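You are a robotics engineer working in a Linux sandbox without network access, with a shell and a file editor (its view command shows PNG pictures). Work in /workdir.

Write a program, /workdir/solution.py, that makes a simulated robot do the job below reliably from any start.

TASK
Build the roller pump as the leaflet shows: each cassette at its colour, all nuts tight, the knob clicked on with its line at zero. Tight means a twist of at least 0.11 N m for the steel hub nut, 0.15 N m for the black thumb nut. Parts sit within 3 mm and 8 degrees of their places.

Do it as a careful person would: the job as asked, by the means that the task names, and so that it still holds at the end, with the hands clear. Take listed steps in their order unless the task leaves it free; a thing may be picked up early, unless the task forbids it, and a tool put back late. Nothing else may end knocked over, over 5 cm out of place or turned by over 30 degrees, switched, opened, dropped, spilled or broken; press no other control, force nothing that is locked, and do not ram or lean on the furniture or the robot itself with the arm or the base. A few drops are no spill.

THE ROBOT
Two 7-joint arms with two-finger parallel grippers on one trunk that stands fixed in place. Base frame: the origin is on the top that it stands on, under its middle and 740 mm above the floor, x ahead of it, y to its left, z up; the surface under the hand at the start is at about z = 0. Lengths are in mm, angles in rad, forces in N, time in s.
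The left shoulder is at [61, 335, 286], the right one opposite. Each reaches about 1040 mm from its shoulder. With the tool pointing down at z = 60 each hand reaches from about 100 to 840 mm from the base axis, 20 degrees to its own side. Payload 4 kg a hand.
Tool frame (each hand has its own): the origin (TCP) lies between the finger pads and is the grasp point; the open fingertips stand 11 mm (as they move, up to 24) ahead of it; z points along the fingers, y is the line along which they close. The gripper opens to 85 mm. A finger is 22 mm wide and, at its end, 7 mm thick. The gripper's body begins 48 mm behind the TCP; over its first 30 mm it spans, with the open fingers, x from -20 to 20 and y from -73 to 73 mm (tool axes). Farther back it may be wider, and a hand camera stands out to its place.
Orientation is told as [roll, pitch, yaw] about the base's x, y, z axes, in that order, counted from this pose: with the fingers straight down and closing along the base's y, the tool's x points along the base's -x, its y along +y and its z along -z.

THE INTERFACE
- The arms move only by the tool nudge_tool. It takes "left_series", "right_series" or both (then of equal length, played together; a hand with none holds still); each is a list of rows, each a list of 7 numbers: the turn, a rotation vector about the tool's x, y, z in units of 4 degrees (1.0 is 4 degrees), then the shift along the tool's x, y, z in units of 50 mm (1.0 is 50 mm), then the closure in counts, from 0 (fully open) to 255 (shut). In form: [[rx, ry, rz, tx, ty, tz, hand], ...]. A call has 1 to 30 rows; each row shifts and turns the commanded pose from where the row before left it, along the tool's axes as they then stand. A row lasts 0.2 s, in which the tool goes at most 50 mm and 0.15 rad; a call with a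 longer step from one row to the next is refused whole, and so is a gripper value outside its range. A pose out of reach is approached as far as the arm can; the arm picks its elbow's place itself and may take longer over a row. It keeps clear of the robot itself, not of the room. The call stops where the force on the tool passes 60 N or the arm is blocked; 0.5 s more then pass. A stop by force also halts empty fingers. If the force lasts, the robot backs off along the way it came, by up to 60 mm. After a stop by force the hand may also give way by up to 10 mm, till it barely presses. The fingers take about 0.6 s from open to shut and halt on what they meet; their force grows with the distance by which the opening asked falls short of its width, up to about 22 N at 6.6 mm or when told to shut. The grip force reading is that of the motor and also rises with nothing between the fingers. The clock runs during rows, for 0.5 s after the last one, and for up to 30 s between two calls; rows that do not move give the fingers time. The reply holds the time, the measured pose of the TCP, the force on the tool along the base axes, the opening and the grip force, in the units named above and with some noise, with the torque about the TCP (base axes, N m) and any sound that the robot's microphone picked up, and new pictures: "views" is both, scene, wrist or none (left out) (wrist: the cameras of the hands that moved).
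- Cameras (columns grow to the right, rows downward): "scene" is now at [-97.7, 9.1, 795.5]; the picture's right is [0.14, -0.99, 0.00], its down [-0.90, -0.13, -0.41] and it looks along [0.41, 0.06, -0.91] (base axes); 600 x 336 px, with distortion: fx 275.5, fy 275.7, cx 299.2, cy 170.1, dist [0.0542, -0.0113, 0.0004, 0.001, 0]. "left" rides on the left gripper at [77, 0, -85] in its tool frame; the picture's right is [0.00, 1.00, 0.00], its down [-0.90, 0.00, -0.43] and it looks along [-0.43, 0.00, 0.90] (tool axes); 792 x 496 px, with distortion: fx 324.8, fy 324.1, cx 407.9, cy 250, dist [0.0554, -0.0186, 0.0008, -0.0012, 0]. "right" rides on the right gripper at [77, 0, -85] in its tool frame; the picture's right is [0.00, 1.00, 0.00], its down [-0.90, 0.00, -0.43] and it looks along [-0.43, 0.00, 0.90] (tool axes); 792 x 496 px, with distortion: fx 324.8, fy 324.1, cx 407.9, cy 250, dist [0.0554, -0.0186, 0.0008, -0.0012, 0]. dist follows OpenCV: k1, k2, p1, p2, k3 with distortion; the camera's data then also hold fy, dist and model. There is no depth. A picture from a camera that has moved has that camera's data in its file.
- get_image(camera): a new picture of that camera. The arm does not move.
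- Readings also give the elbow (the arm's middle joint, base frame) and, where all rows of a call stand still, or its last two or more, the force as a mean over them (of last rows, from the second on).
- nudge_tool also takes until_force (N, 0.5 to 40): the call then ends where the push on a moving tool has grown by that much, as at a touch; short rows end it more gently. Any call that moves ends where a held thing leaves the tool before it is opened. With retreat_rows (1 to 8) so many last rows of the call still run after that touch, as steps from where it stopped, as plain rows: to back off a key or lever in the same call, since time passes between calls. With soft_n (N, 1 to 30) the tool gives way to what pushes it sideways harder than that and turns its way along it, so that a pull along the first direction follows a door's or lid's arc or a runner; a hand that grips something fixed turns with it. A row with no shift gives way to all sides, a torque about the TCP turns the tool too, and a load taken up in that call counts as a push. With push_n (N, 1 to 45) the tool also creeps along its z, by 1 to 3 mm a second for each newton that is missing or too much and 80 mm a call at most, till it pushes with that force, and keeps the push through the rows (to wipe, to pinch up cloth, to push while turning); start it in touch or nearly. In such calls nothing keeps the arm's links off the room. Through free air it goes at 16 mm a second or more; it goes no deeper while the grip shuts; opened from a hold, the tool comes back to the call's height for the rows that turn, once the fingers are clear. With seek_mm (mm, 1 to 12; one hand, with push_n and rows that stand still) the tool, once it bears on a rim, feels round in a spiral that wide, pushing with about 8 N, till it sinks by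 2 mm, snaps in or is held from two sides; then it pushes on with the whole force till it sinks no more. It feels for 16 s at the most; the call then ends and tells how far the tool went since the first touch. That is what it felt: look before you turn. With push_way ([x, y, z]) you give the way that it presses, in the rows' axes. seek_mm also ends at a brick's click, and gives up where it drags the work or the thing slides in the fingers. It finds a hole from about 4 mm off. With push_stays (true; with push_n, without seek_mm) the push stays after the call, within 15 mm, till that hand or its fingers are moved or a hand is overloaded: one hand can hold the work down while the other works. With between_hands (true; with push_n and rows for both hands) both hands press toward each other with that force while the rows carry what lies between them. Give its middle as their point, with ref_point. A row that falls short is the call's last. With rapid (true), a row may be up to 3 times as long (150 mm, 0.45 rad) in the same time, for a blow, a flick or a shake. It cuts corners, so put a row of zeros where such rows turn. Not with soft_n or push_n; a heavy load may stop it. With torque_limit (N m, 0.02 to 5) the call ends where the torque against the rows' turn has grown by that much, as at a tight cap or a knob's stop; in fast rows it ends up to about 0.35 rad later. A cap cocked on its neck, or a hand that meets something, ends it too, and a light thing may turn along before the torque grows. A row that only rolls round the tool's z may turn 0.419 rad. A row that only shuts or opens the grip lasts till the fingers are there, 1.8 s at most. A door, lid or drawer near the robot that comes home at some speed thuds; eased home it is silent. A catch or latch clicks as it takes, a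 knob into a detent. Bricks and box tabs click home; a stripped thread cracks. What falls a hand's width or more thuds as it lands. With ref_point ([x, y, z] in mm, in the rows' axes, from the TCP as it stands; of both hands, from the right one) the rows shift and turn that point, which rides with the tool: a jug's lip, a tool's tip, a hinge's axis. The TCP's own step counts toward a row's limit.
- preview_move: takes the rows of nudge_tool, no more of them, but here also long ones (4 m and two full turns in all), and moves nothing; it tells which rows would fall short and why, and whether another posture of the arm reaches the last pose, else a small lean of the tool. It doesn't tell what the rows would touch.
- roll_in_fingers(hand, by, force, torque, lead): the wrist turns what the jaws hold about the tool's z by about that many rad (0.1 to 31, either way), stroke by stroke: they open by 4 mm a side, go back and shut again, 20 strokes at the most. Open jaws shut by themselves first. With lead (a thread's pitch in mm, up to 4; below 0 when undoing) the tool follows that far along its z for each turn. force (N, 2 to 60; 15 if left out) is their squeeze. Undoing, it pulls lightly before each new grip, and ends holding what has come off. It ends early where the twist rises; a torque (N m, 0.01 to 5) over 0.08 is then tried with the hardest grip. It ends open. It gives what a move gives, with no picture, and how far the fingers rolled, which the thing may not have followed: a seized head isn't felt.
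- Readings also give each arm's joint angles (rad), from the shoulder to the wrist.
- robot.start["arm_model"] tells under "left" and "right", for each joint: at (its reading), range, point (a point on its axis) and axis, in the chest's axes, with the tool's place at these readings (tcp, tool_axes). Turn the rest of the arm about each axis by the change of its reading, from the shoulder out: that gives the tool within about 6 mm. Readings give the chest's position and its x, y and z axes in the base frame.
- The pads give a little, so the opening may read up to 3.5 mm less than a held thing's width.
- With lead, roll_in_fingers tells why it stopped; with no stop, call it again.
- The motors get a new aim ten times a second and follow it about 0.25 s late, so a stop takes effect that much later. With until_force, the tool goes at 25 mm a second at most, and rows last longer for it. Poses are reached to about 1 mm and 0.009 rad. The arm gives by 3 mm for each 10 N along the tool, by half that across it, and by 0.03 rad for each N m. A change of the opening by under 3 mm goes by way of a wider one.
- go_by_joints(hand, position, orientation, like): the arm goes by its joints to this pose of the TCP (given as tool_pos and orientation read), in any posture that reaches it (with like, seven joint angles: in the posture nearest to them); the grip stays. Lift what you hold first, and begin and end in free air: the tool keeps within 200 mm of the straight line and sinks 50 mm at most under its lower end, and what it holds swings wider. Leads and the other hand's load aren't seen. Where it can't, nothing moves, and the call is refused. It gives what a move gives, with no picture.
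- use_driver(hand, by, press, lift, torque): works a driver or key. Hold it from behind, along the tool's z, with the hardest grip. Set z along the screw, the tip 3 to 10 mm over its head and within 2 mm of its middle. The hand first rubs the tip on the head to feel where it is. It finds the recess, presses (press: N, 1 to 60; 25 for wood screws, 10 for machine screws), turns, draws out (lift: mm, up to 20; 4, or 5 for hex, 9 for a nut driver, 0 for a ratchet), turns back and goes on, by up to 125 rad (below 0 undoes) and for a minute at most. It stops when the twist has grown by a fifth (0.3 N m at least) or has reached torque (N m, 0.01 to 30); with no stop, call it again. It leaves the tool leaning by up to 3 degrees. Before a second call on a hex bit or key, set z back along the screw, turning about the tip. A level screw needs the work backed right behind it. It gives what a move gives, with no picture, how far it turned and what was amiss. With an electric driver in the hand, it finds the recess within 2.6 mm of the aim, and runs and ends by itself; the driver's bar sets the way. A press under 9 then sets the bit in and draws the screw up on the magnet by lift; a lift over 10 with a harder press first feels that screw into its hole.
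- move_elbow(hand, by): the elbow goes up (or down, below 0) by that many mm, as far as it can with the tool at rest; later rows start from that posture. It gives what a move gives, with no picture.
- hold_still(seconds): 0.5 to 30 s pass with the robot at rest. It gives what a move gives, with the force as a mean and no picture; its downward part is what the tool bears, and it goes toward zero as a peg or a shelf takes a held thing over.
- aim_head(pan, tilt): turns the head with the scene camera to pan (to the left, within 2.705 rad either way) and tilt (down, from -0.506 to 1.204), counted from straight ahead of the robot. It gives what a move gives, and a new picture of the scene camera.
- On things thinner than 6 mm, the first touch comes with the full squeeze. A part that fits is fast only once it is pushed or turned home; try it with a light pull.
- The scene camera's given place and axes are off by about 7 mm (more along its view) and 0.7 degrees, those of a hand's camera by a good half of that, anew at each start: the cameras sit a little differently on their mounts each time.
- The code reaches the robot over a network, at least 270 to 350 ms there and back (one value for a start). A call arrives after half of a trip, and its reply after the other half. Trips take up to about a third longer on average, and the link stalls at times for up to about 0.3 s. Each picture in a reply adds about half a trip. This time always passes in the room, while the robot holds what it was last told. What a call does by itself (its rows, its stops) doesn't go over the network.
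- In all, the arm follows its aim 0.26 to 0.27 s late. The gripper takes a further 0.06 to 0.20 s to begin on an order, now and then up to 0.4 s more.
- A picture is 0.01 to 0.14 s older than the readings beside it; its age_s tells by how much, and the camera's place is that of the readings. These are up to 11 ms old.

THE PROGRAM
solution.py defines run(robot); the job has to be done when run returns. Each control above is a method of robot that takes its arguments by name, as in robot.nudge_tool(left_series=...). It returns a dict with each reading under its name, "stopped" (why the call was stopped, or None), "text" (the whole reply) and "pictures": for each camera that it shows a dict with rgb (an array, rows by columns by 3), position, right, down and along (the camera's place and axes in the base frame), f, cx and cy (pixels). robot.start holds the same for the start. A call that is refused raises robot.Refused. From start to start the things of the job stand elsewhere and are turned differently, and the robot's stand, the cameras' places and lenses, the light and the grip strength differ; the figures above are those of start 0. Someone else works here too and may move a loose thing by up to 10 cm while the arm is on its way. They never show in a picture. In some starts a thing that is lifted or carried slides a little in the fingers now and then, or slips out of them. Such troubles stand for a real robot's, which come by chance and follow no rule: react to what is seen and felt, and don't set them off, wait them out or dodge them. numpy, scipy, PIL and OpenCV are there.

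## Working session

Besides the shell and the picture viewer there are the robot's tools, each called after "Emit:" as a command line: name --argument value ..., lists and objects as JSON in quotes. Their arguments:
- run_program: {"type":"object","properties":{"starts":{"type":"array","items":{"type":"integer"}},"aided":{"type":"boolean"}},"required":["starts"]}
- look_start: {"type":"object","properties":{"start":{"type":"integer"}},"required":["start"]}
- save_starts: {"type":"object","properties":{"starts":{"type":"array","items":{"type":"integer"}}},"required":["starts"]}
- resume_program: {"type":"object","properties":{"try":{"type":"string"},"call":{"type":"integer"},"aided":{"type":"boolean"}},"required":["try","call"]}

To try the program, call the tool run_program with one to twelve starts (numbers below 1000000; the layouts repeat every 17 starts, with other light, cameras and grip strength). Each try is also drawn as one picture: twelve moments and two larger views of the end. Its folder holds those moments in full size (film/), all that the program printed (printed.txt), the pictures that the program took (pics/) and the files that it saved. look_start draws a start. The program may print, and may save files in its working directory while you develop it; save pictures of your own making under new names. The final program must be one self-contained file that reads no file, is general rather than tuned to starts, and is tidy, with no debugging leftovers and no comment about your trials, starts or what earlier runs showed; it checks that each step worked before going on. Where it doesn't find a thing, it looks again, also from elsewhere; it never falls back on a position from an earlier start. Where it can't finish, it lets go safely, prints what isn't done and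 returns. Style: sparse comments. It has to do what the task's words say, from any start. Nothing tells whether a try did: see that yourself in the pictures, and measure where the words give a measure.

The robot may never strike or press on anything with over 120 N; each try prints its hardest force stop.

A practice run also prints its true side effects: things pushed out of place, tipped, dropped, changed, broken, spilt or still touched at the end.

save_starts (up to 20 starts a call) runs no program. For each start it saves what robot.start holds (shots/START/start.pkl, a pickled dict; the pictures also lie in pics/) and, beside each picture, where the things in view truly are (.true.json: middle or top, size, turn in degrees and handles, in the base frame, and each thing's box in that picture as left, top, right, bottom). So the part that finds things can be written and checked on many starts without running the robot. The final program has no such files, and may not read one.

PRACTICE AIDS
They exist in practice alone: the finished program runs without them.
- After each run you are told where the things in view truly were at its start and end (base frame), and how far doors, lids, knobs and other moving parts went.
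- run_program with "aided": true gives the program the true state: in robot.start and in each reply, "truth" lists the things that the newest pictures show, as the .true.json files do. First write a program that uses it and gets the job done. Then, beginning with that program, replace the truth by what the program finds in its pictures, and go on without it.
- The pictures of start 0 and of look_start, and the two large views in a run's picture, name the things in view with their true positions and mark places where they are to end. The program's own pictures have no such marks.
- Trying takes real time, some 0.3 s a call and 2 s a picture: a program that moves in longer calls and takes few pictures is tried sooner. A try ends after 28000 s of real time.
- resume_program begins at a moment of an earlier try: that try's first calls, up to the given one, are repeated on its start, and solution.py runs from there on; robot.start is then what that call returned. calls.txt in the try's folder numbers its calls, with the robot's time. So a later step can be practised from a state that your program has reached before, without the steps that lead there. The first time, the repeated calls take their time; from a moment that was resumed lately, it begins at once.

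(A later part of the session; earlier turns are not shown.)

```bash
cd /workdir/dev; cat p6_job.py
```

```text
# ---------------------------------------------------------------- the job

# Places to look from, for the left and the right hand: azimuth, radius and twist.
LOOKOUTS = ([(-10, 420, 30), (-55, 320, 180), (0, 320, 180)],
            [(-10, 400, 30), (-45, 320, 180), (10, 320, 180), (55, 320, 180)])
MORE_LOOKOUTS = ([(-40, 330, 100), (-40, 330, 260), (-72, 320, 130), (20, 320, 200)],
                 [(40, 330, 260), (40, 330, 100), (72, 320, 230), (-30, 330, 260), (-80, 320, 180)])
# Turns at which to try a plate that bears on the pins.
TWISTS = np.outer(0.04 * np.arange(1, 7), [1, -1]).ravel()
TRIES = 8


class Job:
    def __init__(self, robot):
        self.robot = robot
        self.arms = [Arm(robot, 'left'), Arm(robot, 'right')]
        self.bench = Bench(self.arms)
        self.last_arm = self.arms[0]
        self.begun, self.inspected = None, []
        self.search_due = self.drive_lost = False

    def build(self):
        self.persist(self.survey)
        checkpoint(self, 'surveyed')  #D
        for step in self.bench.steps:
            while not all(seat.filled for seat in step):
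                self.persist(self.mount, step)
                checkpoint(self, 'seat %d' % (sum(s.filled for s in self.bench.seats) - 1))  #D

    def persist(self, action, *arguments):
        for _ in range(TRIES):
            try:
                return action(*arguments)
            except (Trouble, self.robot.Refused) as trouble:
                print(f'Trying again: {trouble}')
                report(self)  #D
                self.search_due = True
                self.get_clear(self.last_arm)
        raise Stuck('too many tries')

    def get_clear(self, arm):
        """Lifts a hand clear of the work, with its load if it still has it."""
        arm.play(arm.still(2))
        if arm.width < 5:
            arm.load = None
        if not arm.load:
            arm.jaws(arm.width + RELEASE)
        if arm.pose.pos[2] < 190:
            points = self.bench.obstacles(arm)
            ways = [arm.pose.raised] if arm.load else [arm.pose.raised, arm.pose.backed]
            out = max(ways, key=lambda way: min(clearance(way(by), arm.width, points) for by in (20, 40, 60)))(60)
            arm.play(arm.rows(arm.track([out, out.lifted(150)], 20)))

    def withdraw(self):
        """Sets down what a hand still holds, and takes both hands out of the way."""
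        for arm in self.last_arm, self.bench.other(self.last_arm):
            for action in (self.set_down, self.lower_and_open, self.park):
                try:
                    if arm.load or action == self.park:
                        action(arm)
                except (Trouble, self.robot.Refused) as trouble:
                    print(f'While letting go: {trouble}')
                    self.get_clear(arm)

    def lower_and_open(self, arm):
        arm.feel(arm.pose.raised(-arm.pose.pos[2]), 4, step=10)
        self.release(arm)
        self.get_clear(arm)

    # Moving and looking

    def travel(self, arm, goal):
        self.last_arm = arm
        way, risk = self.bench.route(arm, goal)
        if risk > 0.5: dbg('risk', risk, arm.joints)  #D
        if risk >= 2:
            raise Trouble(f'no free way for the {arm.name} hand')
        arm.move(*way, step=35 if arm.load else 45)

    def park(self, arm):
        if not arm.parked:
            if not arm.load:
                arm.aim_jaws(85)
            self.travel(arm, arm.parking)
            self.limber(arm)

    def limber(self, arm):
        """Takes an arm out of a wound or swung posture."""
        if arm.wound and not arm.load:
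            self.travel(arm, arm.parking)
            if arm.wound:
                arm.unwind()
                dbg('unwound', arm.joints, arm.pose.pos)  #D
        if arm.linkage.swing(arm.joints) > Linkage.SLIGHT_SWING:
            arm.lift_elbow()

    def go(self, arm, goal):
        self.park(self.bench.other(arm))
        self.travel(arm, goal)

    def lookouts(self, table):
        return [(arm, arm.at(azimuth, radius, 315, twist))
                for arm, rows in zip(self.arms, table) for azimuth, radius, twist in rows]

    def look_from(self, places):
        for arm, pose in places:
            try:
                arm.aim_jaws(85)
                self.go(arm, pose)
            except Trouble as trouble:
                print(f'No look from there: {trouble}')
                self.get_clear(self.last_arm)
                continue
            yield arm.look()

    def look_at(self, part, count):
        return list(islice(self.look_from(islice(self.bench.viewpoints(part, self.last_arm), count + 2)), count))

    def survey(self):
        bench = self.bench
        for arm in self.arms:
            if arm.pose.pos[2] < 315:
                arm.move(arm.pose.lifted(325))
            self.limber(arm)
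        views = list(self.look_from(self.lookouts(LOOKOUTS)))
        more = self.look_from(self.lookouts(MORE_LOOKOUTS))
        while True:
            bench.leaflet, bench.drive = None, find_drive(views)
            bench.table = find_table(views, bench.screens())
            bench.leaflet = bench.drive and find_leaflet(bench.chart(views))
            if bench.leaflet:
                break
            views.append(next(more, None))
            if not views[-1]:
                raise Trouble('the drive or the leaflet is not in sight')
        bench.walls = walls(bench.table)
        views += self.calibrate(views)
        rough, bench.leaflet = bench.leaflet, None
        bench.leaflet = find_leaflet(bench.chart(views)) or rough
        bench.take_stock(views)
        while bench.missing() and (view := next(more, None)):
            dbg('still missing', [kind.name for kind in bench.missing()])  #D
            views.append(view)
            bench.take_stock(views)

    def calibrate(self, far):
        """Finds the drive's pose and the cameras' errors on their mounts from near views of its marks; gives these."""
        bench, near = self.bench, []
        middle = Pose(bench.drive.out([-2, 0, 0]), attitude(0))
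        for arm, twist in product(self.arms[::-1], np.radians([250, 160, 70])):
            axes = attitude(arm.azimuth(middle) - twist)
            self.go(arm, Pose(middle.pos - axes @ [-40, 0, 92], axes))
            near.append(arm.look())

        def pose_in(x, view):
            error = x[3:9] if view.camera is self.arms[0].camera else x[9:]
            return (view.tool * camera_mount(error)).inverse() * bench.drive * Pose.level(x[0], x[1], 0, x[2])

        # Only far views tell a camera's roll from the drive's turn.
        x = np.zeros(15)
        for views, roll, reaches in ((near, 0.002, [24, 16, 14, 8, 4, 2, 2]), (near + far, 0.01, [9, 6, 4, 3, 2, 2])):
            x, share = fit_outline(views, lambda eye: MARK_OUTLINE, pose_in, np.zeros(15),
                                   [5, 5, 0.03, *[6, 6, 6, 0.01, 0.01, roll] * 2], reaches, x)
            dbg('calibrated', x, share)  #D
            if share < 0.65:
                raise Trouble('the drive does not show where it was')
        for arm, error in zip(self.arms, x[3:].reshape(2, 6)):
            arm.camera.mount = camera_mount(error)
        bench.drive = bench.drive * Pose.level(x[0], x[1], 0, x[2])
        return near

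    def find_drive_again(self):
        for view in self.look_from(self.lookouts(LOOKOUTS) + self.lookouts(MORE_LOOKOUTS)):
            rough = find_drive([view])
            if rough:
                pose, share = fit_level([view], lambda eye: MARK_OUTLINE, rough)
                if share > 0.45:
                    self.bench.drive, self.drive_lost = pose, False
                    return
        raise Trouble('the drive is not in sight')

    def inspect(self, guess):
        """Looks from two sides at a place where a part may lie, and takes note of how it does."""
        bench, kind = self.bench, guess.kind.upright
        views, screens = self.look_at(guess, 2), bench.screens()
        if not views:
            return
        floor = guess.points[:, 2].min()
        spot = np.array([*guess.pose.pos[:2], floor * (floor > DECK / 2)])
        self.inspected.append(spot)
        rivals = [k for k in LOOK_ALIKES if bench.open_seats(k)] if kind in LOOK_ALIKES else [kind]
        fits = [identify(views, rival, spot, screens, 5 + kind.face_radius / 2) for rival in rivals]
        worth = [edges * colour ** 0.25 * (1.2 if part.kind.upright is kind else 1) for part, edges, colour in fits]
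        part, edges, colour = fits[np.argmax(worth)]
        there = edges > 0.3 and colour > 0.03
        if part.kind in KINDS:
            part.pose, sharp, colour = locate(views, part.kind, part.pose, screens, 2)
            there = sharp > 0.85 * part.kind.sure and colour > 0.1
            dbg('  upright', sharp, colour)  #D
        dbg('inspected', kind.name, part.kind.name, part.kind.upright.lies.index(part.kind), part.pose.pos, np.degrees(part.pose.yaw), edges, colour, there)  #D
        if there and bench.vacant(part.pose.pos):
            bench.add(part)

    def suspects(self):
        """Where missing parts seem to lie, seen from round the hand, from over the drive and from all round."""
        bench, arm, views = self.bench, self.last_arm, []
        below = Pose([*arm.pose.pos[:2], 250], attitude(0))
        near = [Pose(below.pos, attitude(arm.azimuth(below) - twist)) * Pose([20, 0, 0])
                for twist in np.radians([180, 270, 90])]
        near = [(arm, pose) for pose in near
                if arm.spare_reach(pose) > 0 and clearance(pose, 85, bench.obstacles(arm)) > 20]
        wide = sorted(self.lookouts(LOOKOUTS), key=lambda place: place[0] is not arm)
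        rounds = [near, wide, self.lookouts(MORE_LOOKOUTS)]
        rounds.insert(1 if norm((below.pos - bench.drive.pos)[:2]) < 160 else 2, None)
        for places in rounds:
            if places is None:
                over = self.look_at(Part(ROTOR, bench.drive.raised(POST_TOP)), 2)
                yield from (part for match, part in bench.suspects(over, on_drive=True)[:3] if match > 0.25)
                continue
            for view in self.look_from(places):
                views.append(view)
                yield from (part for match, part in bench.suspects(views)[:2] if match > 0.3)
        yield from (part for _, part in bench.suspects(views)[:4])

    def find_missing(self, patience):
        """Inspects the likely places, but none that has had that many looks already."""
        self.search_due, earlier = False, len(self.inspected)
        for part in self.suspects():
            looks = [norm((part.pose.pos - spot)[:2]) < 8 for spot in self.inspected]
            if part.kind.upright in self.bench.missing() and sum(looks) < patience and not any(looks[earlier:]):
                dbg('suspect', part.kind.name, part.pose.pos)  #D
                self.inspect(part)
                if not self.bench.missing():
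                    break

    # Taking and setting down

    def sight(self, arm, part, close):
        """Corrects the pose of a loose part by a new picture."""
        view, screens, kind = arm.look(), self.bench.screens(), part.kind
        if self.bench.blind(arm, part, view.tool) > 0.5:
            return
        if close:
            pose, share = fit_level([view], kind.outline, part.pose, screens)
            there = share > (0.5 if kind in KINDS else 0.3)
            dbg('close', pose.pos - part.pose.pos, np.degrees(pose.yaw - part.pose.yaw), share)  #D
        else:
            pose, edges, colour = locate([view], kind, part.pose, screens, 6)
            there = edges > 0.85 * kind.sure and (colour > 0.05 or kind not in KINDS)
            dbg('sight', pose.pos - part.pose.pos, np.degrees(pose.yaw - part.pose.yaw), edges, colour)  #D
        if not there:
            self.bench.loose.remove(part)
            raise Trouble(f'the {kind.name} is not where it was')
        change, part.pose = part.pose.inverse() * pose, pose
        if norm(change.pos) > 5 or abs(change.yaw) > 0.2:
            raise Trouble(f'the {kind.name} does not lie as it seemed to')

    def pick(self, grasp):
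        arm, part, name = grasp.arm, grasp.part, grasp.part.kind.name
        dbg('pick', name, part.kind.upright.lies.index(part.kind), part.pose.pos, arm.name, grasp.worth, grasp.width, np.degrees(yaw_and_lean(grasp.goal.axes)[1]), np.degrees(arm.twist(grasp.goal)))  #D
        self.bench.failed.append(grasp.goal)  # until the part is in the hand
        arm.aim_jaws(grasp.width + SPREAD)
        self.go(arm, grasp.goal.backed(HOVER))
        self.sight(arm, part, close=False)
        nearest = grasp.tool.into(part.kind.body)[:, 2].min()
        arm.move(grasp.goal.backed(tip_reach(grasp.width) - nearest + 9))
        self.sight(arm, part, close=True)
        if arm.feel(grasp.goal, 6, step=5):
            raise Trouble(f'the fingers met something at the {name}')
        arm.settle(grasp.goal, 0.8, 2)
        arm.jaws(0)
        self.bench.loose.remove(part)
        view = arm.look()
        dbg('shut', arm.width, arm.pose.into(grasp.goal.pos), arm.force)  #D
        if abs(arm.width - grasp.width) > 3.5:
            arm.jaws(grasp.width + SPREAD)
            raise Trouble(f'the {name} was not gripped')
        self.bench.failed.pop()
        arm.load = Load(part, view)
        lifted = arm.pose.raised(12 if arm.pose.axes[2, 2] < -0.6 else 50)
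        arm.move(lifted, lifted.backed(HOVER - 12), step=25)

    def set_down(self, arm, place=None):
        """Puts the load at a place, or at the nearest free one, and takes note of how it lies then."""
        load = arm.load
        if not place:
            held = Grasp(0, arm, Part(load.kind, arm.pose * load.pose), load.width, load.pose.inverse())
            places = chain(self.bench.handy_places(held), islice(self.bench.free_places(held), 0, 60, 3))
            place = next((place for place in places if self.bench.can_carry(held, place)), None)
            if not place:
                raise Trouble(f'no free place for the {load.kind.name}')
        self.go(arm, (place * load.pose.inverse()).raised(90))
        arm.move((place * load.pose.inverse()).raised(25))
        sure = load.kind in KINDS and load.follow(arm.look()) != 'unclear'
        goal = place * load.pose.inverse()
        arm.move(goal.raised(10))
        arm.feel(goal.raised(-6), 3, step=2)
        dbg('set down', place.pos, arm.pose.pos - goal.pos, arm.force)  #D
        part = Part(load.kind, Pose.level(*(arm.pose * load.pose).out(load.kind.middle)[:2], 0, place.yaw))
        part.pose = part.pose * Pose(-load.kind.middle * [1, 1, 0])
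        sure = sure and abs(arm.pose.pos[2] - goal.pos[2]) < 3
        self.bench.used.append((load.kind, place.pos[:2]))
        arm.jaws(load.width + SPREAD)
        arm.load = None
        arm.move(arm.pose.backed(45), arm.pose.backed(45).raised(60), step=25)
        if sure:
            self.bench.add(part)
        else:
            self.search_due = True
            self.inspect(part)

    def bring_out(self, part):
        """Turns a tipped part over, or takes an awkward one to where it is handier; tells whether it could."""
        bench = self.bench
        for grasp in chain(bench.rightings(part)[:16], islice(bench.movings(part), 20)):
            places = (islice(bench.free_places(grasp), 0, 45, 3) if grasp.landing
                      else islice(bench.handy_places(grasp), 3))
            for place in places:
                if bench.can_carry(grasp, place):
                    self.pick(grasp)
                    self.set_down(grasp.arm, place)
                    return True
        return False

    def slide_out(self, part):
        """Draws a part that no hand can grip along the table; tells whether it could."""
        for arm, tool, shift in islice(self.bench.slidings(part), 20):
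            if self.bench.route(arm, tool.backed(HOVER))[1] < 1:
                dbg('slide', part.kind.name, arm.name, tool.pos, shift)  #D
                arm.aim_jaws(0)
                self.go(arm, tool.backed(HOVER))
                arm.move(tool.raised(10), step=25)
                self.bench.loose.remove(part)
                if arm.feel(tool.raised(-12), 3, step=2):
                    arm.play(arm.rows(arm.track([Pose(arm.pose.pos + shift, arm.pose.axes)], 5)), push_n=5)
                dbg('slid', arm.pose.pos - tool.pos, arm.force)  #D
                arm.move(arm.pose.backed(HOVER), step=25)
                self.search_due = True
                self.inspect(Part(part.kind, Pose(part.pose.pos + shift, part.pose.axes)))
                return True
        return False

    def parts_for(self, kinds):
        bench = self.bench
        for patience in (2, 4, 0):
            parts = [part for part in bench.loose if part.kind.upright in kinds]
            if parts and not (self.search_due and bench.missing()):
                return parts
            if patience:
                self.find_missing(patience)
        raise Stuck(f'no {kinds[0].name} is to be found')

    def fetch(self, step):
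        """Takes a part for one of a step's open seats; gives the hand and the seat."""
        bench, kinds = self.bench, [seat.kind for seat in step if not seat.filled]
        for _ in range(TRIES):
            parts = self.parts_for(kinds)
            self.limber(self.last_arm)
            upright = [part for part in parts if part.kind in kinds]
            for grasp in best_first(grasp for part in upright for grasp in bench.mountings(part)[:3]):
                seat = bench.open_seats(grasp.part.kind)[0]
                if bench.can_carry(grasp, bench.seating(grasp.arm, seat, grasp.width, grasp.tool)[1]):
                    self.pick(grasp)
                    return grasp.arm, seat
            if not any(chain(map(self.bring_out, parts + bench.beside(parts[0])), map(self.slide_out, parts))):
                break
        raise Trouble(f'no hand can take the {kinds[0].name}')

    # Fitting

    def find_seats(self, view):
        """Corrects the poses of the drive and its rotor by a picture."""
        bench = self.bench
        pose, share = fit_level([view], lambda eye: MARK_OUTLINE, bench.drive, bench.mounted_screens(), 1.5)
        dbg('drive', (bench.drive.inverse() * pose).pos, np.degrees(pose.yaw), share)  #D
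        if share < 0.3:
            self.drive_lost = True
            raise Trouble('the drive is not where it was')
        bench.drive = pose
        rotor, rollers, plate = bench.steps[:3]
        if rotor[0].filled and not plate[0].filled:
            place = bench.place_of(rotor[0])
            turned, share = fit_outline([view], lambda eye: filled_rotor_outline(eye, [s.filled for s in rollers]),
                                        lambda x, v: v.eye.inverse() * place * Pose.level(x[0], x[1], 0, x[2]),
                                        np.zeros(3), [0.7, 0.7, 0.05], (4, 3, 2, 1.5))
            dbg('rotor', turned[:2], np.degrees(bench.rotor_turn + turned[2]), share)  #D
            if share > 0.4:
                bench.rotor_turn += turned[2]

    def seat_pose(self, arm, seat, width, tool):
        """The pose that a part held so is to have on its seat."""
        room, place = self.bench.seating(arm, seat, width, tool)
        if room < -1.5:
            raise Trouble(f'the {seat.kind.name} cannot be fitted as it is held')
        return place

    def line_up(self, arm, seat, place):
        """Brings the load to rest just over its post; gives the tool's pose with the load seated."""
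        for _ in range(4):
            goal = place * arm.load.pose.inverse()
            arm.move(goal.raised(seat.entry + 12))
            arm.move(goal.raised(seat.entry + 3))
            arm.settle(goal.raised(seat.entry + 3))
            if arm.load.follow(arm.look()) == 'steady':
                return goal
            arm.move(arm.pose.raised(10))
        raise Trouble(f'the {seat.kind.name} does not sit steadily in the fingers')

    def push_home(self, arm, goal):
        """Lowers the load over its post; tells whether it came down on its seat."""
        def height():
            return arm.pose.pos[2] - goal.pos[2]

        if not arm.feel(goal.raised(3), 6, step=3):
            arm.feel(goal.raised(-4), 4, step=1)
        dbg('felt', arm.pose.pos - goal.pos, arm.force)  #D
        if height() > 1.5:
            arm.play(arm.still(8), push_n=9)
            dbg('pushed {}', arm.pose.pos - goal.pos, arm.force)  #D
        for angle in TWISTS:
            if arm.load.kind is PLATE and 1.5 < height() < 6:
                arm.move(Pose(goal.pos + 8 * UP, about_z(angle) @ goal.axes))
                arm.play(arm.still(8), push_n=7)
                dbg('twisted', angle, arm.pose.pos - goal.pos, arm.force)  #D
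        if height() > 1.5:
            arm.play(arm.still(2), push_n=9, seek_mm=3)
            dbg('pushed {seek}', arm.pose.pos - goal.pos, arm.force)  #D
        return -3.5 < height() < 1.5 and norm((arm.pose.pos - goal.pos)[:2]) < 3

    def start_thread(self, arm, seat, goal):
        """Sets a nut on its post and gives it a quarter turn under a light push."""
        if not arm.feel(goal.raised(seat.entry - 5), 4, step=1.5):
            return False
        dbg('felt', arm.pose.pos - goal.pos, arm.force)  #D
        post, start, arm.load = self.bench.place_of(seat), arm.pose, None
        turning = [post * Pose.level(0, 0, 0, -0.14 * k) * post.inverse() * start for k in range(1, 13)]
        arm.play(arm.rows(turning), push_n=4)
        dbg('started', arm.pose.pos - goal.pos, arm.force)  #D
        return True

    def release(self, arm):
        arm.jaws(arm.width + RELEASE + 2 * (arm.width > 18))
        arm.load = None

    def put_on(self, arm, seat):
        load, arm.heard = arm.load, ''
        above = max(seat.entry, POST_TOP - seat.pose.pos[2]) + 28
        self.go(arm, (self.seat_pose(arm, seat, load.width, load.pose.inverse()) * load.pose.inverse()).raised(above))
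        self.begun = arm, seat
        for _ in range(3):
            view = arm.look()
            if load.follow(view) == 'unclear':
                raise Trouble(f'the {seat.kind.name} does not show well in the fingers')
            self.find_seats(view)
            goal = self.line_up(arm, seat, self.seat_pose(arm, seat, load.width, load.pose.inverse()))
            if self.start_thread(arm, seat, goal) if seat.torque else self.push_home(arm, goal):
                self.release(arm)
                return
            arm.move(arm.pose.lifted(goal.pos[2] + above), step=15)
        raise Trouble(f'the {seat.kind.name} does not go on')

    def tighten(self, arm, seat, rise):
        """Turns a nut that stands this high over its seat until the twist rises."""
        post = self.bench.place_of(seat).raised(rise)
        arm.settle(Pose(post.pos, about_z(yaw_and_lean(arm.pose.axes)[0])) * seat.kind.grips[0].tool(0), 0.6, 3)
        for _ in range(4):
            arm.note(self.robot.roll_in_fingers(hand=arm.name, by=2 * TAU, force=15, torque=seat.torque, lead=1.0))
            arm.aim_jaws(arm.width)
            dbg('rolled', arm.pose.pos - post.pos, arm.force, arm.width)  #D
            if 'torque asked for' in (arm.reply['stopped'] or ''):
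                return
            if arm.reply['stopped']:
                break
        raise Trouble(f'the {seat.kind.name} does not get tight')

    def click_on(self, arm, seat):
        """Presses on the knob with shut fingers unless it has been heard to catch."""
        top = self.bench.place_of(seat).pos + (KNOB.height + tip_reach(0)) * UP
        for force in (8, 14, 20, None):
            if arm.heard.rfind('snap') > arm.heard.rfind('pop'):
                return
            if not force:
                raise Trouble('the knob does not click')
            arm.jaws(0)
            arm.move(Pose(top + 10 * UP, attitude(yaw_and_lean(arm.pose.axes)[0])))
            arm.feel(arm.pose.raised(-20), force, step=1)
            dbg('pressed', arm.pose.pos - top, arm.force, arm.heard)  #D
            arm.move(arm.pose.raised(80))

    def on_post(self, views, seat, strictness):
        """The pose in which the views show a part on a seat's post, or None; its height shows only in several."""
        place = self.bench.place_of(seat)
        rises, within = ((0, 3.5, 7), 2.5) if len(views) > 1 else ((0,), 1.5)
        found = [locate(views, seat.kind, place.raised(rise), [], 1.5) for rise in rises]
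        dbg('on post', *[((place.inverse() * p).pos, round(np.degrees((place.inverse() * p).yaw), 1), round(e, 2)) for p, e, _ in found])  #D
        pose, edges, _ = max(found, key=lambda fit: fit[1] - 0.04 * norm((fit[0].pos - place.pos) * [1, 1, 0.1]))
        return pose if edges > strictness * seat.kind.sure and norm((pose.pos - place.pos)[:2]) < within else None

    def sits_well(self, seat, pose):
        miss = pose and self.bench.place_of(seat).inverse() * pose
        return pose and miss.pos[2] < 3 and abs(wrap(miss.yaw, seat.kind.period or TAU)) < 0.12

    def take_up_again(self):
        """After a mishap at a seat: the hand and the seat if the missing part is on a post, and how high."""
        bench, (arm, begun) = self.bench, self.begun
        if begun.kind in bench.missing():
            views = self.look_at(Part(begun.kind, bench.place_of(begun)), 2)
            for seat in bench.open_seats(begun.kind):
                pose = views and self.on_post(views, seat, 0.85)
                if pose and (seat.torque or self.sits_well(seat, pose)):
                    return arm, seat, pose.pos[2] - bench.place_of(seat).pos[2]
                if pose:
                    bench.add(Part(seat.kind, pose))
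                    break
        self.begun = None
        return None

    def mount(self, step):
        """Fills one of a step's open seats."""
        bench = self.bench
        for arm in self.arms:
            if arm.load:
                self.set_down(arm)
        if self.drive_lost:
            self.find_drive_again()
        again = self.begun and self.take_up_again()
        if again:
            arm, seat, rise = again
            grip = seat.kind.grips[0]
            tool = grip.tool(grip.turns[0])
            goal = self.seat_pose(arm, seat, grip.width, tool).raised(rise) * tool
            arm.aim_jaws(grip.width + SPREAD)
            self.go(arm, goal.raised(90))
            if seat.torque and arm.feel(goal, 6, step=10):
                raise Trouble(f'the fingers met something at the {seat.kind.name}')
        else:
            arm, seat = self.fetch(step)
            self.put_on(arm, seat)
            rise = seat.entry - 0.5
        if seat.torque:
            self.tighten(arm, seat, rise)
        if seat.torque or not again:
            arm.move(arm.pose.raised(90))
        if seat.kind is KNOB:
            self.click_on(arm, seat)
        views = [arm.look()]
        if not self.sits_well(seat, self.on_post(views, seat, 0.6)):
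            views += self.look_at(Part(seat.kind, bench.place_of(seat)), 2)
            if not self.sits_well(seat, self.on_post(views, seat, 0.6)):
                raise Trouble(f'the {seat.kind.name} does not sit well')
        seat.filled, self.begun = True, None


def run(robot):
    job = Job(robot)
    try:
        job.build()
    except (Stuck, robot.Refused) as reason:
        print(f'Cannot go on: {reason}')
    finally:
        job.withdraw()
    undone = [seat.kind.name for seat in job.bench.seats if not seat.filled]
    print(f"Not fitted, or not tight: {', '.join(undone)}" if undone else 'The pump is built.')
```

```bash
cd /workdir/runs; sed -n 60,100p 022_start150/dbg.txt | cut -c1-220
```

```text
   <128 move_elbow> right hand out of reach, approached as far as the arm can: row 1
[128 255] pick roller 0 [208.78 229.73   0.  ] right 8.14 14.70 [0. 0.] 180.14
[130 260] sight [-0.11  0.01  0.  ] -0.00 0.72 0.52
[132 263] close [-0.19 -0.2  -0.  ] 0.00 0.88
[137 269] shut 14.30 [-0.13  0.12 -0.04] [0.01 0.45 2.16]
[137 269] held [-0.64  0.22 29.2 ] [ 0.05 -0.06  0.22] [-0.    1.38 -0.  ] 0.84
[140 276] in hand [-0.23 -0.06  0.02] [-0.   -0.55 -0.  ] 0.87
[140 276] drive [ 0.03 -0.3  -0.  ] -0.02 1.00
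[140 276] rotor [-0.21 -0.13] -1.47 0.80
[143 279] in hand [-0.3  -0.09  0.12] [-0.   -0.72 -0.  ] 0.90
   <145 nudge_tool> stopped in row 5 (right hand): the force on the tool changed by as much as was asked; the commanded pose now lies on the row's line, as far along as the tool got
[145 284] felt [ 0.79 -0.92  0.3 ] [-1.   1.1  0.7]
[148 288] on post (array([ 0.74, -0.6 ,  0.  ]), np.float64(-0.0), np.float64(0.49))
[148 288] CHECKPOINT seat 4
[148 288] pick plate 0 [369.63  69.36  -0.  ] left 13.09 22 [-0.  0.] 142.31
   <150 move_elbow> right hand out of reach, approached as far as the arm can: row 1
[152 298] sight [ 0.42  0.12 -0.  ] 1.91 0.78 0.84
[154 301] close [-0.46 -0.43 -0.  ] 1.19 0.69
[157 305] shut 21.20 [0.09 0.34 1.61] [0.15 0.13 0.26]
[157 305] held [ 0.    0.17 32.4 ] [-0.25  0.01  0.28] [-0.   -0.58  0.31] 0.64
[160 311] in hand [-0.49 -0.02  0.63] [ 0.01  0.3  -1.21] 0.69
[160 311] drive [-0.34 -0.07 -0.  ] 0.02 0.79
[160 311] rotor [ 0.64 -0.23] -1.55 0.39
[165 316] in hand [-0.24  0.01  0.26] [ 0.   -0.09 -0.22] 0.73
   <166 nudge_tool> stopped in row 7 (left hand): the force on the tool changed by as much as was asked; the commanded pose now lies on the row's line, as far along as the tool got
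[166 319] felt [-0.78 -0.88  8.58] [ 0.7 -0.2 -0.8]
[167 322] pushed {} [-0.68 -0.08  3.48] [1.04 2.58 6.07]
[169 325] twisted 0.04 [-0.58  0.02  3.58] [1.87 1.11 6.03]
[171 329] twisted -0.04 [ 0.02 -0.38 -0.42] [-0.35  2.03  4.99]
[174 333] on post (array([-0.06, -0.32, -0.  ]), np.float64(7.4), np.float64(0.73))
[178 340] on post (array([ 0.05, -0.26, -0.  ]), np.float64(7.9), np.float64(0.72)) (array([ 1.41, -0.69,  3.5 ]), np.float64(5.0), np.float64(0.65)) (array([ 2.43, -1.53,  7.  ]), np.float64(4.9), np.float64(0.44))
Trying again: the plate does not sit well
[178 340]   at left [ 341.1 -101.3  199.1] [ 0. -0.] 84.50 [-0.01 -0.03  0.07]
[184 352] on post (array([ 0.  , -0.21, -0.  ]), np.float64(7.3), np.float64(0.74)) (array([ 1.31, -0.61,  3.5 ]), np.float64(3.7), np.float64(0.61)) (array([ 2.28, -1.57,  7.  ]), np.float64(4.6), np.float64(0.37))
[184 352] pick plate 0 [ 339.81 -100.33   88.4 ] right 2.38 22 [ 0. -0.] 153.56
[187 362] sight [ 0.15  0.11 -0.  ] -6.47 0.64 0.91
[189 365] close [-0.1  -0.41 -0.  ] -0.54 0.60
[194 371] shut 21.40 [-0.92 -0.32  1.21] [-0.19  1.25  0.2 ]
[194 371] held [-0.82  0.07 32.01] [-0.18  0.02  0.24] [-0.   -0.32 -0.02] 0.71
[198 378] in hand [-0.04  0.05  0.  ] [ 0.   -0.06 -0.86] 0.84
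   <200 nudge_tool> stopped in row 7 (right hand): the force on the tool changed by as much as was asked; the commanded pose now lies on the row's line, as far along as the tool got
```

```bash
cd /workdir/dev; cat p0_head.py p2_parts.py
```

```text
"""Builds the roller pump in the order of its leaflet."""
from contextlib import suppress
from copy import copy
from functools import cached_property
from itertools import accumulate, chain, islice, product

import cv2
import numpy as np
from scipy.spatial import cKDTree
from scipy.spatial.transform import Rotation

TAU = 2 * np.pi
UP = np.array([0.0, 0.0, 1.0])
FLIP = np.diag([-1.0, 1.0, -1.0])
UPPER_ARM, FOREARM, WRIST = 421.0, 314.5, 310.0
CAM_AT = np.array([77.0, 0.0, -85.0])
CAM_TILT = np.radians(25.5)
CAM_AXES = np.array([[0, 1, 0], [-np.cos(CAM_TILT), 0, -np.sin(CAM_TILT)],
                     [-np.sin(CAM_TILT), 0, np.cos(CAM_TILT)]]).T


# ---------------------------------------------------------------- geometry

def norm(v):
    return float(np.linalg.norm(v))


def turn(vector):
    return Rotation.from_rotvec(vector).as_matrix()


def turn_of(matrix):
    axis = (matrix - matrix.T)[[2, 0, 1], [1, 2, 0]] / 2
    sine = norm(axis)
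    return np.arctan2(sine, (matrix.trace() - 1) / 2) * (axis / sine if sine else UP)


def about_z(angle):
    c, s = np.cos(angle), np.sin(angle)
    return np.array([[c, -s, 0], [s, c, 0], [0, 0, 1.0]])


def wrap(angle, period=TAU):
    return (angle + period / 2) % period - period / 2


def attitude(yaw, lean=(0.0, 0.0)):
    """Tool axes: fingers down, turned by yaw, then leant about a level axis."""
    return turn([lean[0], lean[1], 0]) @ about_z(yaw) @ FLIP


def yaw_and_lean(axes):
    pivot = np.cross(-UP, axes[:, 2])
    lean = pivot * np.arctan2(norm(pivot), -axes[2, 2]) / max(norm(pivot), 1e-9)
    level = turn(-lean) @ axes @ FLIP
    return np.arctan2(level[1, 0], level[0, 0]), lean[:2]


def tip_reach(width):
    """How far the fingertips stand ahead of the TCP at this opening."""
    return 11.2 + 0.925 * (np.sqrt(57.15 ** 2 - (width / 2 - 4.9) ** 2) - 43.0)


class Pose:
    def __init__(self, pos, axes=None):
        self.pos = np.array(pos, float)
        self.axes = np.eye(3) if axes is None else axes

    @classmethod
    def level(cls, x, y, z, yaw):
        return cls([x, y, z], about_z(yaw))

    @property
    def yaw(self):
        return np.arctan2(self.axes[1, 0], self.axes[0, 0])

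    def __mul__(self, other):
        return Pose(self.out(other.pos), self.axes @ other.axes)

    def inverse(self):
        return Pose(-self.axes.T @ self.pos, self.axes.T)

    def out(self, points):
        return np.asarray(points, float) @ self.axes.T + self.pos

    def into(self, points):
        return (np.asarray(points, float) - self.pos) @ self.axes

    def raised(self, by):
        return Pose(self.pos + by * UP, self.axes)

    def lifted(self, z):
        return self.raised(max(0.0, z - self.pos[2]))

    def backed(self, by):
        return Pose(self.out([0, 0, -by]), self.axes)


# ---------------------------------------------------------------- parts
# A part's origin is the middle of its underside; a cassette's lies under its stud hole.
# The drive's origin is on its deck at the centre shaft, with x toward the dial's zero.

DECK = 60.2
STUD_Y = 54.0
POST_TOP = 48.6
KNOB_AT = (-66.0, -48.0)
MARKS = [(x, y) for x in (-36.37, 32.63) for y in (61.6, -61.6)]
PINS = 21.2 * np.array([(1, 0), (0, 1), (-1, 0), (0, -1)])
CASSETTE_PLAN = [(-28.5, -26), (12, -26), (12, 26), (-28.5, 26)]


def steps(low, high, gap):
    return np.linspace(low, high, int(np.ceil((high - low) / gap)) + 1)


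def column(x, y, radius, low, high, gap=6.0):
    rings = [(z, radius) for z in steps(low, high, gap)] + [(high, r) for r in np.arange(radius - gap, 0, -gap)]
    return np.vstack([circle(x, y, z, r, gap=gap)[:, :3] for z, r in rings])


def block(xs, ys, zs, gap=6.0):
    grid = np.stack(np.meshgrid(*(steps(*span, gap) for span in (xs, ys, zs)), indexing='ij'), -1)
    shell = np.ones(grid.shape[:3], bool)
    shell[1:-1, 1:-1, 1:-1] = False
    return grid[shell]


def facing(outline, eye):
    return outline[((eye - outline[:, :3]) * outline[:, 3:6]).sum(1) > 0]


def rotor_outline(eye):
    pins = [flanks(x, y, 11, 29, 2.42, eye, gap=1.0) for x, y in PINS]
    return np.vstack([circle(0, 0, 8, 28.05, gap=2.5), circle(0, 0, 27.5, 7.5, gap=0.8),
                      circle(0, 0, 27.5, 4.3, LIGHTER, gap=0.7), *pins])


def roller_outline(eye):
    return np.vstack([circle(0, 0, 17.8, 7.4, gap=0.6), circle(0, 0, 17.2, 2.8, LIGHTER, gap=0.8),
                      flanks(0, 0, 8, 16, 7.4, eye)])


def held_roller_outline(eye):
    return np.vstack([roller_outline(eye), facing(circle(0, 0, 0.2, 7.4, gap=0.5), eye)])


def filled_rotor_outline(eye, filled):
    """The rotor on its shaft, with rollers on some of its pins."""
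    edges = [circle(0, 0, 27.5, 7.5, gap=1.2)]
    for (x, y), roller in zip(PINS, filled):
        edges.append(flanks(x, y, 27.5 if roller else 11, 29.5, 2.42, eye, gap=0.7))
        if roller:
            edges.append(circle(x, y, 26.6, 7.4, gap=1.0))
    return np.vstack(edges)


def plate_outline(eye):
    holes = [circle(x, y, 4.0, 2.9, gap=0.7) for x, y in PINS]
    return np.vstack([circle(0, 0, 4, 28.05), circle(0, 0, 13.8, 11.05), circle(0, 0, 13.9, 4.35, gap=1.0), *holes])


def nut_outline(eye):
    return np.vstack([circle(0, 0, 13.7, 11.95, gap=0.8), circle(0, 0, 14, 3.2, LIGHTER, gap=0.6)])


def knob_outline(eye):
    return np.vstack([circle(0, 0, 17.7, 12, gap=0.9), rectangle(6.5, 0, 18, 5.2, 1.0, -LIGHTER, gap=0.5)])


def cassette_outline(eye):
    top, foot = (np.vstack([line((*a, z), (*b, z)) for a, b in zip(CASSETTE_PLAN, CASSETTE_PLAN[1:])]) for z in (36, 0))
    return np.vstack([top, facing(foot, eye), circle(-54, 0, 36, 35.5, span=(-0.72, 0.72)),
                      circle(0, 0, 36, 3.7, LIGHTER, gap=0.6)])


def guard_outline(eye):
    """Of a clear sheet, the edges that bound it in the picture."""
    def rim(z):
        holes = [circle(x, 0, z, r) * [1, 1, 1, -1, -1, -1, 1, 1, 1, 1, 1, 1] for x, r in
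                 ((0, 15), (-STUD_Y, 4), (STUD_Y, 4))]
        return np.vstack([rectangle(0, 0, z, 68, 25), *holes])
    top, foot = rim(6), rim(0)
    near = ((eye - top[:, :3]) * top[:, 3:6]).sum(1) > 0
    return np.vstack([top[~near], foot[near]])


def turned_solid(cylinders, *marks):
    """The outline, from any side, of upright cylinders (x, y, radius, low, high) with marks on their ends."""
    rims = np.vstack([*marks, *(circle(x, y, z, r, gap=0.5 + r / 20) for x, y, r, *ends in cylinders for z in ends)])

    def outline(eye):
        edges = np.vstack([rims, *(flanks(x, y, low + 0.5, high, r, eye, gap=1.0) for x, y, r, low, high in cylinders)])
        rays, shown = edges[:, :3] - eye + 1e-9, np.ones(len(edges), bool)
        for x, y, radius, low, high in cylinders:
            ends = np.sort(([low + 0.2, high - 0.2] - eye[2]) / rays[:, 2:], axis=1)
            nearest = -rays[:, :2] @ (eye[:2] - [x, y]) / (rays[:, :2] ** 2).sum(1)
            t = np.clip(nearest, ends[:, 0], np.minimum(ends[:, 1], 1))
            passing = np.linalg.norm(eye[:2] - [x, y] + t[:, None] * rays[:, :2], axis=1)
            shown &= (ends[:, 0] > 1) | (passing > radius - 0.2)
        return edges[shown]
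    return outline


def bores(radius, *heights, places=((0, 0),)):
    return np.vstack([circle(x, y, z, radius, gap=0.65) for x, y in places for z in heights])


CASSETTE_EDGES = np.vstack([
    *(line((*a, z), (*b, z)) for a, b in zip(CASSETTE_PLAN, CASSETTE_PLAN[1:]) for z in (0, 36)),
    *(circle(-54, 0, z, 35.5, span=(-0.72, 0.72)) for z in (0, 36)),
    *(edge_rows(np.linspace((*c, 1), (*c, 35), 24), [*np.sign(c), 0], UP, ANY) for c in CASSETTE_PLAN),
    bores(3.7, 0, 36), bores(3, 0, places=((0, -16), (0, 16)))])


def cassette_solid(eye):
    boxes = [(Pose([-3.3, 0, 18]), [15, 25.7, 17.7]), *((Pose([-22, y, 18]), [5, 2, 17.7]) for y in (-23.7, 23.7))]
    return CASSETTE_EDGES[~hidden(eye, CASSETTE_EDGES[:, :3], boxes)]


MARK_OUTLINE = np.vstack([rectangle(x, y, 0, 3.6, 10.7, [1, 0, 0] if y > 0 else [0, 0, 1], 1.0) for x, y in MARKS])


# Tint against the table; its spread; height, radius and added half length of the face that shows it;
# the least match of the outline that counts as the part.
LOOKS = {'blue cassette': ([-0.45, -0.3, 0.44], [0.35, 0.2, 0.17], (30, 24, 0), 0.52),
         'orange cassette': ([-0.4, 0.58, -0.6], [0.35, 0.18, 0.24], (30, 24, 0), 0.52),
         'plate': ([-1.0, 1.1, -0.2], [0.45, 0.35, 0.15], (4, 25, 0), 0.45),
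         'guard': ([-0.36, -0.025, 0.0], [0.18, 0.035, 0.03], (6, 25, 45), 0.45),
         'rotor': ([-0.1, 0.055, -0.05], [0.4, 0.035, 0.035], (8, 25, 0), 0.27),
         'knob': ([-0.67, -0.26, -0.27], [0.25, 0.1, 0.1], (18, 11, 0), 0.42),
         'thumb nut': ([-0.9, 0.04, -0.03], [0.25, 0.07, 0.07], (14, 11, 0), 0.48),
         'roller': ([0.2, 0.065, -0.07], [0.18, 0.04, 0.04], (16, 6.5, 0), 0.42),
         'hub nut': ([0.0, 0.06, -0.06], [0.4, 0.035, 0.035], (14, 11, 0), 0.36)}


ENDS, ACROSS, AROUND = (0, np.pi), (np.pi / 2, -np.pi / 2), np.radians(np.arange(0, 360, 15))
NOTHING = np.zeros((0, 3))


class Grip:
    """Jaws across width at x, their tips this high over the part's underside, at these turns."""

    def __init__(self, width, tips, turns=AROUND, x=0.0):
        self.width, self.tips, self.turns, self.x = width, tips, turns, x

    def tool(self, turned, lean=0.0):
        """The tool's pose in the part's frame."""
        axes = attitude(turned) @ turn([0, lean, 0])
        height = self.tips + 7 * np.cos(lean) + 11 * abs(np.sin(lean))
        return Pose([self.x, 0, height], axes).backed(tip_reach(self.width) - 7)


class Shape:
    """What a part looks like and takes up as it rests on a level surface.

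    outline serves to place it, solid to tell how it lies; period is the turn after
    which it looks the same, 0 for a round one.
    """
    yaws = [0.0]

    def __init__(self, upright, outline, solid, body, period):
        self.upright, self.outline, self.solid, self.body, self.period = upright, outline, solid, body, period
        self.height, self.middle = body[:, 2].max(), (body.min(0) + body.max(0)) / 2
        self.radius = np.linalg.norm(body[:, :2], axis=1).max()
        self.top = outline(1e4 * UP)[::6, :3]

    def landing(self, turned, about=(0, -1, 0)):
        """Its pose on the table once it has been turned by that much about a level axis."""
        axes = turn(np.multiply(turned, about))
        return Pose(-(self.body @ axes[2]).min() * UP, axes)


class Kind(Shape):
    """A part that stands upright; waist is the width and the span of height at which it is widest."""

    def __init__(self, name, outline, solid, body, period, grips, waist, tipped, rest=0.0):
        super().__init__(self, outline, solid, body, period)
        self.name, self.grips, self.waist, self.rest = name, grips, waist, rest
        self.colour, self.spread, (self.face_z, self.face_radius, self.face_length), self.sure = LOOKS[name]
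        self.face = circle(0, 0, self.face_z, (0.8 if self.face_length else 0.55) * self.face_radius)[:, :3]
        self.lies = [self, *(Lie(self, *way) for way in tipped)]

    def coloured(self, tint):
        """How well a tint fits the part, in the light or in some thing's shade."""
        lit, shaded = (likeness(tint + [shade, 0, 0], self.colour, self.spread) for shade in (0, 0.4))
        return np.maximum(lit, 0.5 * shaded)


class Lie(Shape):
    """A part that has tipped over about y; rightings are the turns back after which it comes to rest better."""
    sure = 0.22

    def __init__(self, kind, tilt, spin, rightings):
        axes = turn([0, np.radians(tilt), 0]) @ about_z(np.radians(spin))
        middle = axes @ kind.middle
        inner = Pose([-middle[0], -middle[1], -(kind.body @ axes[2]).min()], axes)

        def solid(eye):
            edges = kind.solid(inner.into(eye))
            return np.hstack([inner.out(edges[:, :3]), edges[:, 3:6] @ axes.T, edges[:, 6:9] @ axes.T, edges[:, 9:]])

        super().__init__(kind, solid, solid, inner.out(kind.body), TAU)
        self.name, self.face, self.rightings = kind.name, inner.out(kind.face), np.radians(rightings)
        self.width, low, high = kind.waist
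        self.waist = inner.out(steps(low, high, 1)[:, None] * UP)
        x, _, z = self.waist.mean(0)
        self.grips = [Grip(self.width, max(1.5, z - 9), ACROSS if spin == 90 else ENDS, x)]
        for turned in AROUND[2:12:2]:
            width = np.ptp(self.body @ about_z(turned)[:, 1])
            self.grips += [Grip(width, max(1.5, self.height / 2 - 9), (turned, turned + np.pi))] * bool(width < 68)
        self.grips = [grip for grip in self.grips if self.spares(grip.tool(grip.turns[0]), grip.width)]
        if tilt == 180 and kind.solid is not cassette_solid:
            self.period, self.yaws = kind.period % TAU, AROUND

    def spares(self, tool, width):
        """Whether the hand can close at this pose with only its pads on the part."""
        return all(clearance(tool.backed(back), width + 6, self.body) > 0.5 for back in (0, 15, 30))

    @cached_property
    def righting_grasps(self):
        """Ways to take it and put it down turned, as (worth, the tool in its frame, the turn)."""
        ways, pads = [], [0, 0, tip_reach(self.width) - 12]
        spots = list(product(np.arange(1.5, self.height, 3), self.waist[:, 0].mean() + np.arange(-20, 21, 2)))
        for turned, lean in product(ENDS, np.radians(range(-72, 73, 9))):
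            tools = [Grip(self.width, tips, x=x).tool(turned, lean) for tips, x in spots]
            held = [(np.abs(tool.into(self.waist) - pads) < 11.5)[:, ::2].all(1) for tool in tools]
            options = [(min(12, pad.sum()) - 0.2 * abs(tool.into(self.waist[pad])[:, 0].mean()) - 2 * rank, tool, by)
                       for tool, pad in zip(tools, held) if pad.sum() > min(4, len(pad) - 2)
                       for rank, by in enumerate(self.rightings)]
            for worth, tool, by in sorted(options, key=lambda option: -option[0]):
                if (all(clearance(pose, self.width, NOTHING) > 10 for pose in (self.landing(by) * tool, tool))
                        and self.spares(tool, self.width)):
                    ways.append((worth, tool, by))
                    break
        return ways


NUT_SOLID = turned_solid([(0, 0, 7, 0, 5), (0, 0, 12.1, 5, 14)], bores(3.3, 0, 14))
NUT_BODY = np.vstack([column(0, 0, 7, 0, 5), column(0, 0, 12.3, 5, 14)])
NUT_LIES = [(42, 0, (42, 32)), (90, 0, (90, 80, 70)), (180, 0, (90, 84, 78))]
CASSETTE_BODY = np.vstack([block((-28.5, 12), (-26, 26), (0, 36)), block((-39, -28), (26, 46), (14, 22)),
                           block((-39, -28), (-46, -26), (14, 22))])
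HUB_NUT, THUMB_NUT = (Kind(name, nut_outline, NUT_SOLID, NUT_BODY, 0, [Grip(24, 3)], (24, 5, 14), NUT_LIES)
                      for name in ('hub nut', 'thumb nut'))
BLUE, ORANGE = (Kind(colour + ' cassette', cassette_outline, cassette_solid, CASSETTE_BODY, TAU,
                     [Grip(52, 14, ENDS, -3), Grip(32, 23, ACROSS, -4)], (52, 0, 36),
                     [(90, 0, (90, 80, 70)), (180, 0, (90, 80, 70))]) for colour in ('blue', 'orange'))
ROTOR = Kind('rotor', rotor_outline,
             turned_solid([(0, 0, 28, 0, 8), (0, 0, 7.5, 8, 27.5), *((x, y, 2.42, 8, 31) for x, y in PINS)],
                          bores(4.3, 27.5), rectangle(0, 0, 0, 4.3, 4.3, gap=0.7)),
             np.vstack([column(0, 0, 28, 0, 8), column(0, 0, 7.5, 8, 27.5),
                        *(column(x, y, 2.5, 8, 32) for x, y in PINS)]),
             TAU / 4, [Grip(56, 1.5, np.radians([a + d for a in (45, 135, 225, 315) for d in (-15, 0, 15)]))],
             (56, 0, 8), [(101, 0, (101, 85, 70)), (115, 45, (100, 85, 70)), (180, 0, (100, 85, 70))])
ROLLER = Kind('roller', roller_outline, turned_solid([(0, 0, 7.4, 0, 18)], bores(3.2, 0, 18)),
              column(0, 0, 7.4, 0, 18), 0, [Grip(14.7, 5)], (14.7, 0, 18), [(90, 0, (90, 80, 70))])
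PLATE = Kind('plate', plate_outline,
             turned_solid([(0, 0, 28, 0, 4), (0, 0, 11, 4, 14)], bores(4.3, 0, 14), bores(2.9, 0, 4, places=PINS)),
             np.vstack([column(0, 0, 28, 0, 4), column(0, 0, 11, 4, 14)]),
             TAU / 4, [Grip(22, 6.8)], (56, 0, 4), [(180, 0, (116, 110, 105))])
KNOB = Kind('knob', knob_outline, turned_solid([(0, 0, 12.9, 0, 17.5)], bores(3.5, 0)), column(0, 0, 13, 0, 18),
            TAU, [Grip(26, 4)], (26, 0, 17), [(90, 0, (90, 77, 65)), (180, 0, (90, 80, 70))])
GUARD = Kind('guard', guard_outline, guard_outline, block((-68, 68), (-25, 25), (0, 6)), np.pi,
             [Grip(50, -2, ENDS), *(Grip(50, 1.3, ENDS, x) for x in (0, -20, 20, -40, 40, -55, 55))],
             (50, 0, 6), [], rest=13)
KINDS = [BLUE, ORANGE, PLATE, GUARD, ROTOR, KNOB, THUMB_NUT, ROLLER, HUB_NUT]
LOOK_ALIKES = [THUMB_NUT, ROLLER, HUB_NUT]

DRIVE_BODY = np.vstack([block((-92, 58), (-80, 80), (-DECK, 0), 8), column(0, 0, 4, 0, POST_TOP),
                        column(0, STUD_Y, 3, 0, POST_TOP), column(0, -STUD_Y, 3, 0, POST_TOP),
                        column(*KNOB_AT, 3, 0, 14)])
REST_BODY = np.vstack([block((-42, 42), (-22, 22), (0, 3)),
                       *(block((x, x + 9), (-22, 22), (0, 13)) for x in (-42, 33))])
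TRUNK_BODY = np.vstack([column(0, 0, 52, 0, 45, 10), block((-100, 82), (-26, 26), (85, 124), 10),
                        block((-80, 15), (-24, 24), (45, 700), 16)])


def leaflet_body():
    """A board that leans back on a prop; the origin is the middle of its foot."""
    body = block((-3, 196), (-216, 216), (0, 268), 12)
    body[:, 0] += (1 - body[:, 0] / 196) * body[:, 2] * np.tan(np.pi / 6)
    return body


def walls(table):
    """Where walls may stand: behind the table, and a little way from its ends."""
    (near, right), (far, left) = table + [[0, -50], [0, 50]]
    sides = [((far, far), (right, left)), ((near, far), (right, right)), ((near, far), (left, left))]
    return np.vstack([block(xs, ys, (0, 800), 25) for xs, ys in sides])


LEAFLET_BODY = leaflet_body()
UNSEEN_BODY = block((100, 700), (-600, 600), (265, 265), 30)


class Part:
    def __init__(self, kind, pose):
        self.kind, self.pose = kind, pose

    @property
    def points(self):
        return self.pose.out(self.kind.body)


class Seat:
    """Where a part goes on the drive, and how far over that it first meets its post."""

    def __init__(self, kind, x, y, z, yaw, entry, torque=None):
        self.kind, self.pose, self.entry, self.torque = kind, Pose.level(x, y, z, yaw), entry, torque
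        self.filled = False


def leaflet_steps():
    return [[Seat(ROTOR, 0, 0, 0.6, 0, POST_TOP - 0.6)],
            [Seat(ROLLER, x, y, 9.4, 0, 23.4) for x, y in PINS],
            [Seat(PLATE, 0, 0, 28.2, 0, POST_TOP - 28.2)],
            [Seat(HUB_NUT, 0, 0, 42.2, 0, POST_TOP - 42.2, torque=0.17)],
            [Seat(BLUE, 0, STUD_Y, 0, np.pi / 2, POST_TOP), Seat(ORANGE, 0, -STUD_Y, 0, -np.pi / 2, POST_TOP)],
            [Seat(GUARD, 0, 0, 36, np.pi / 2, 19)],
            [Seat(THUMB_NUT, 0, y, 42, 0, POST_TOP - 42, torque=0.22) for y in (STUD_Y, -STUD_Y)],
            [Seat(KNOB, *KNOB_AT, 1, 0, 13)]]
```

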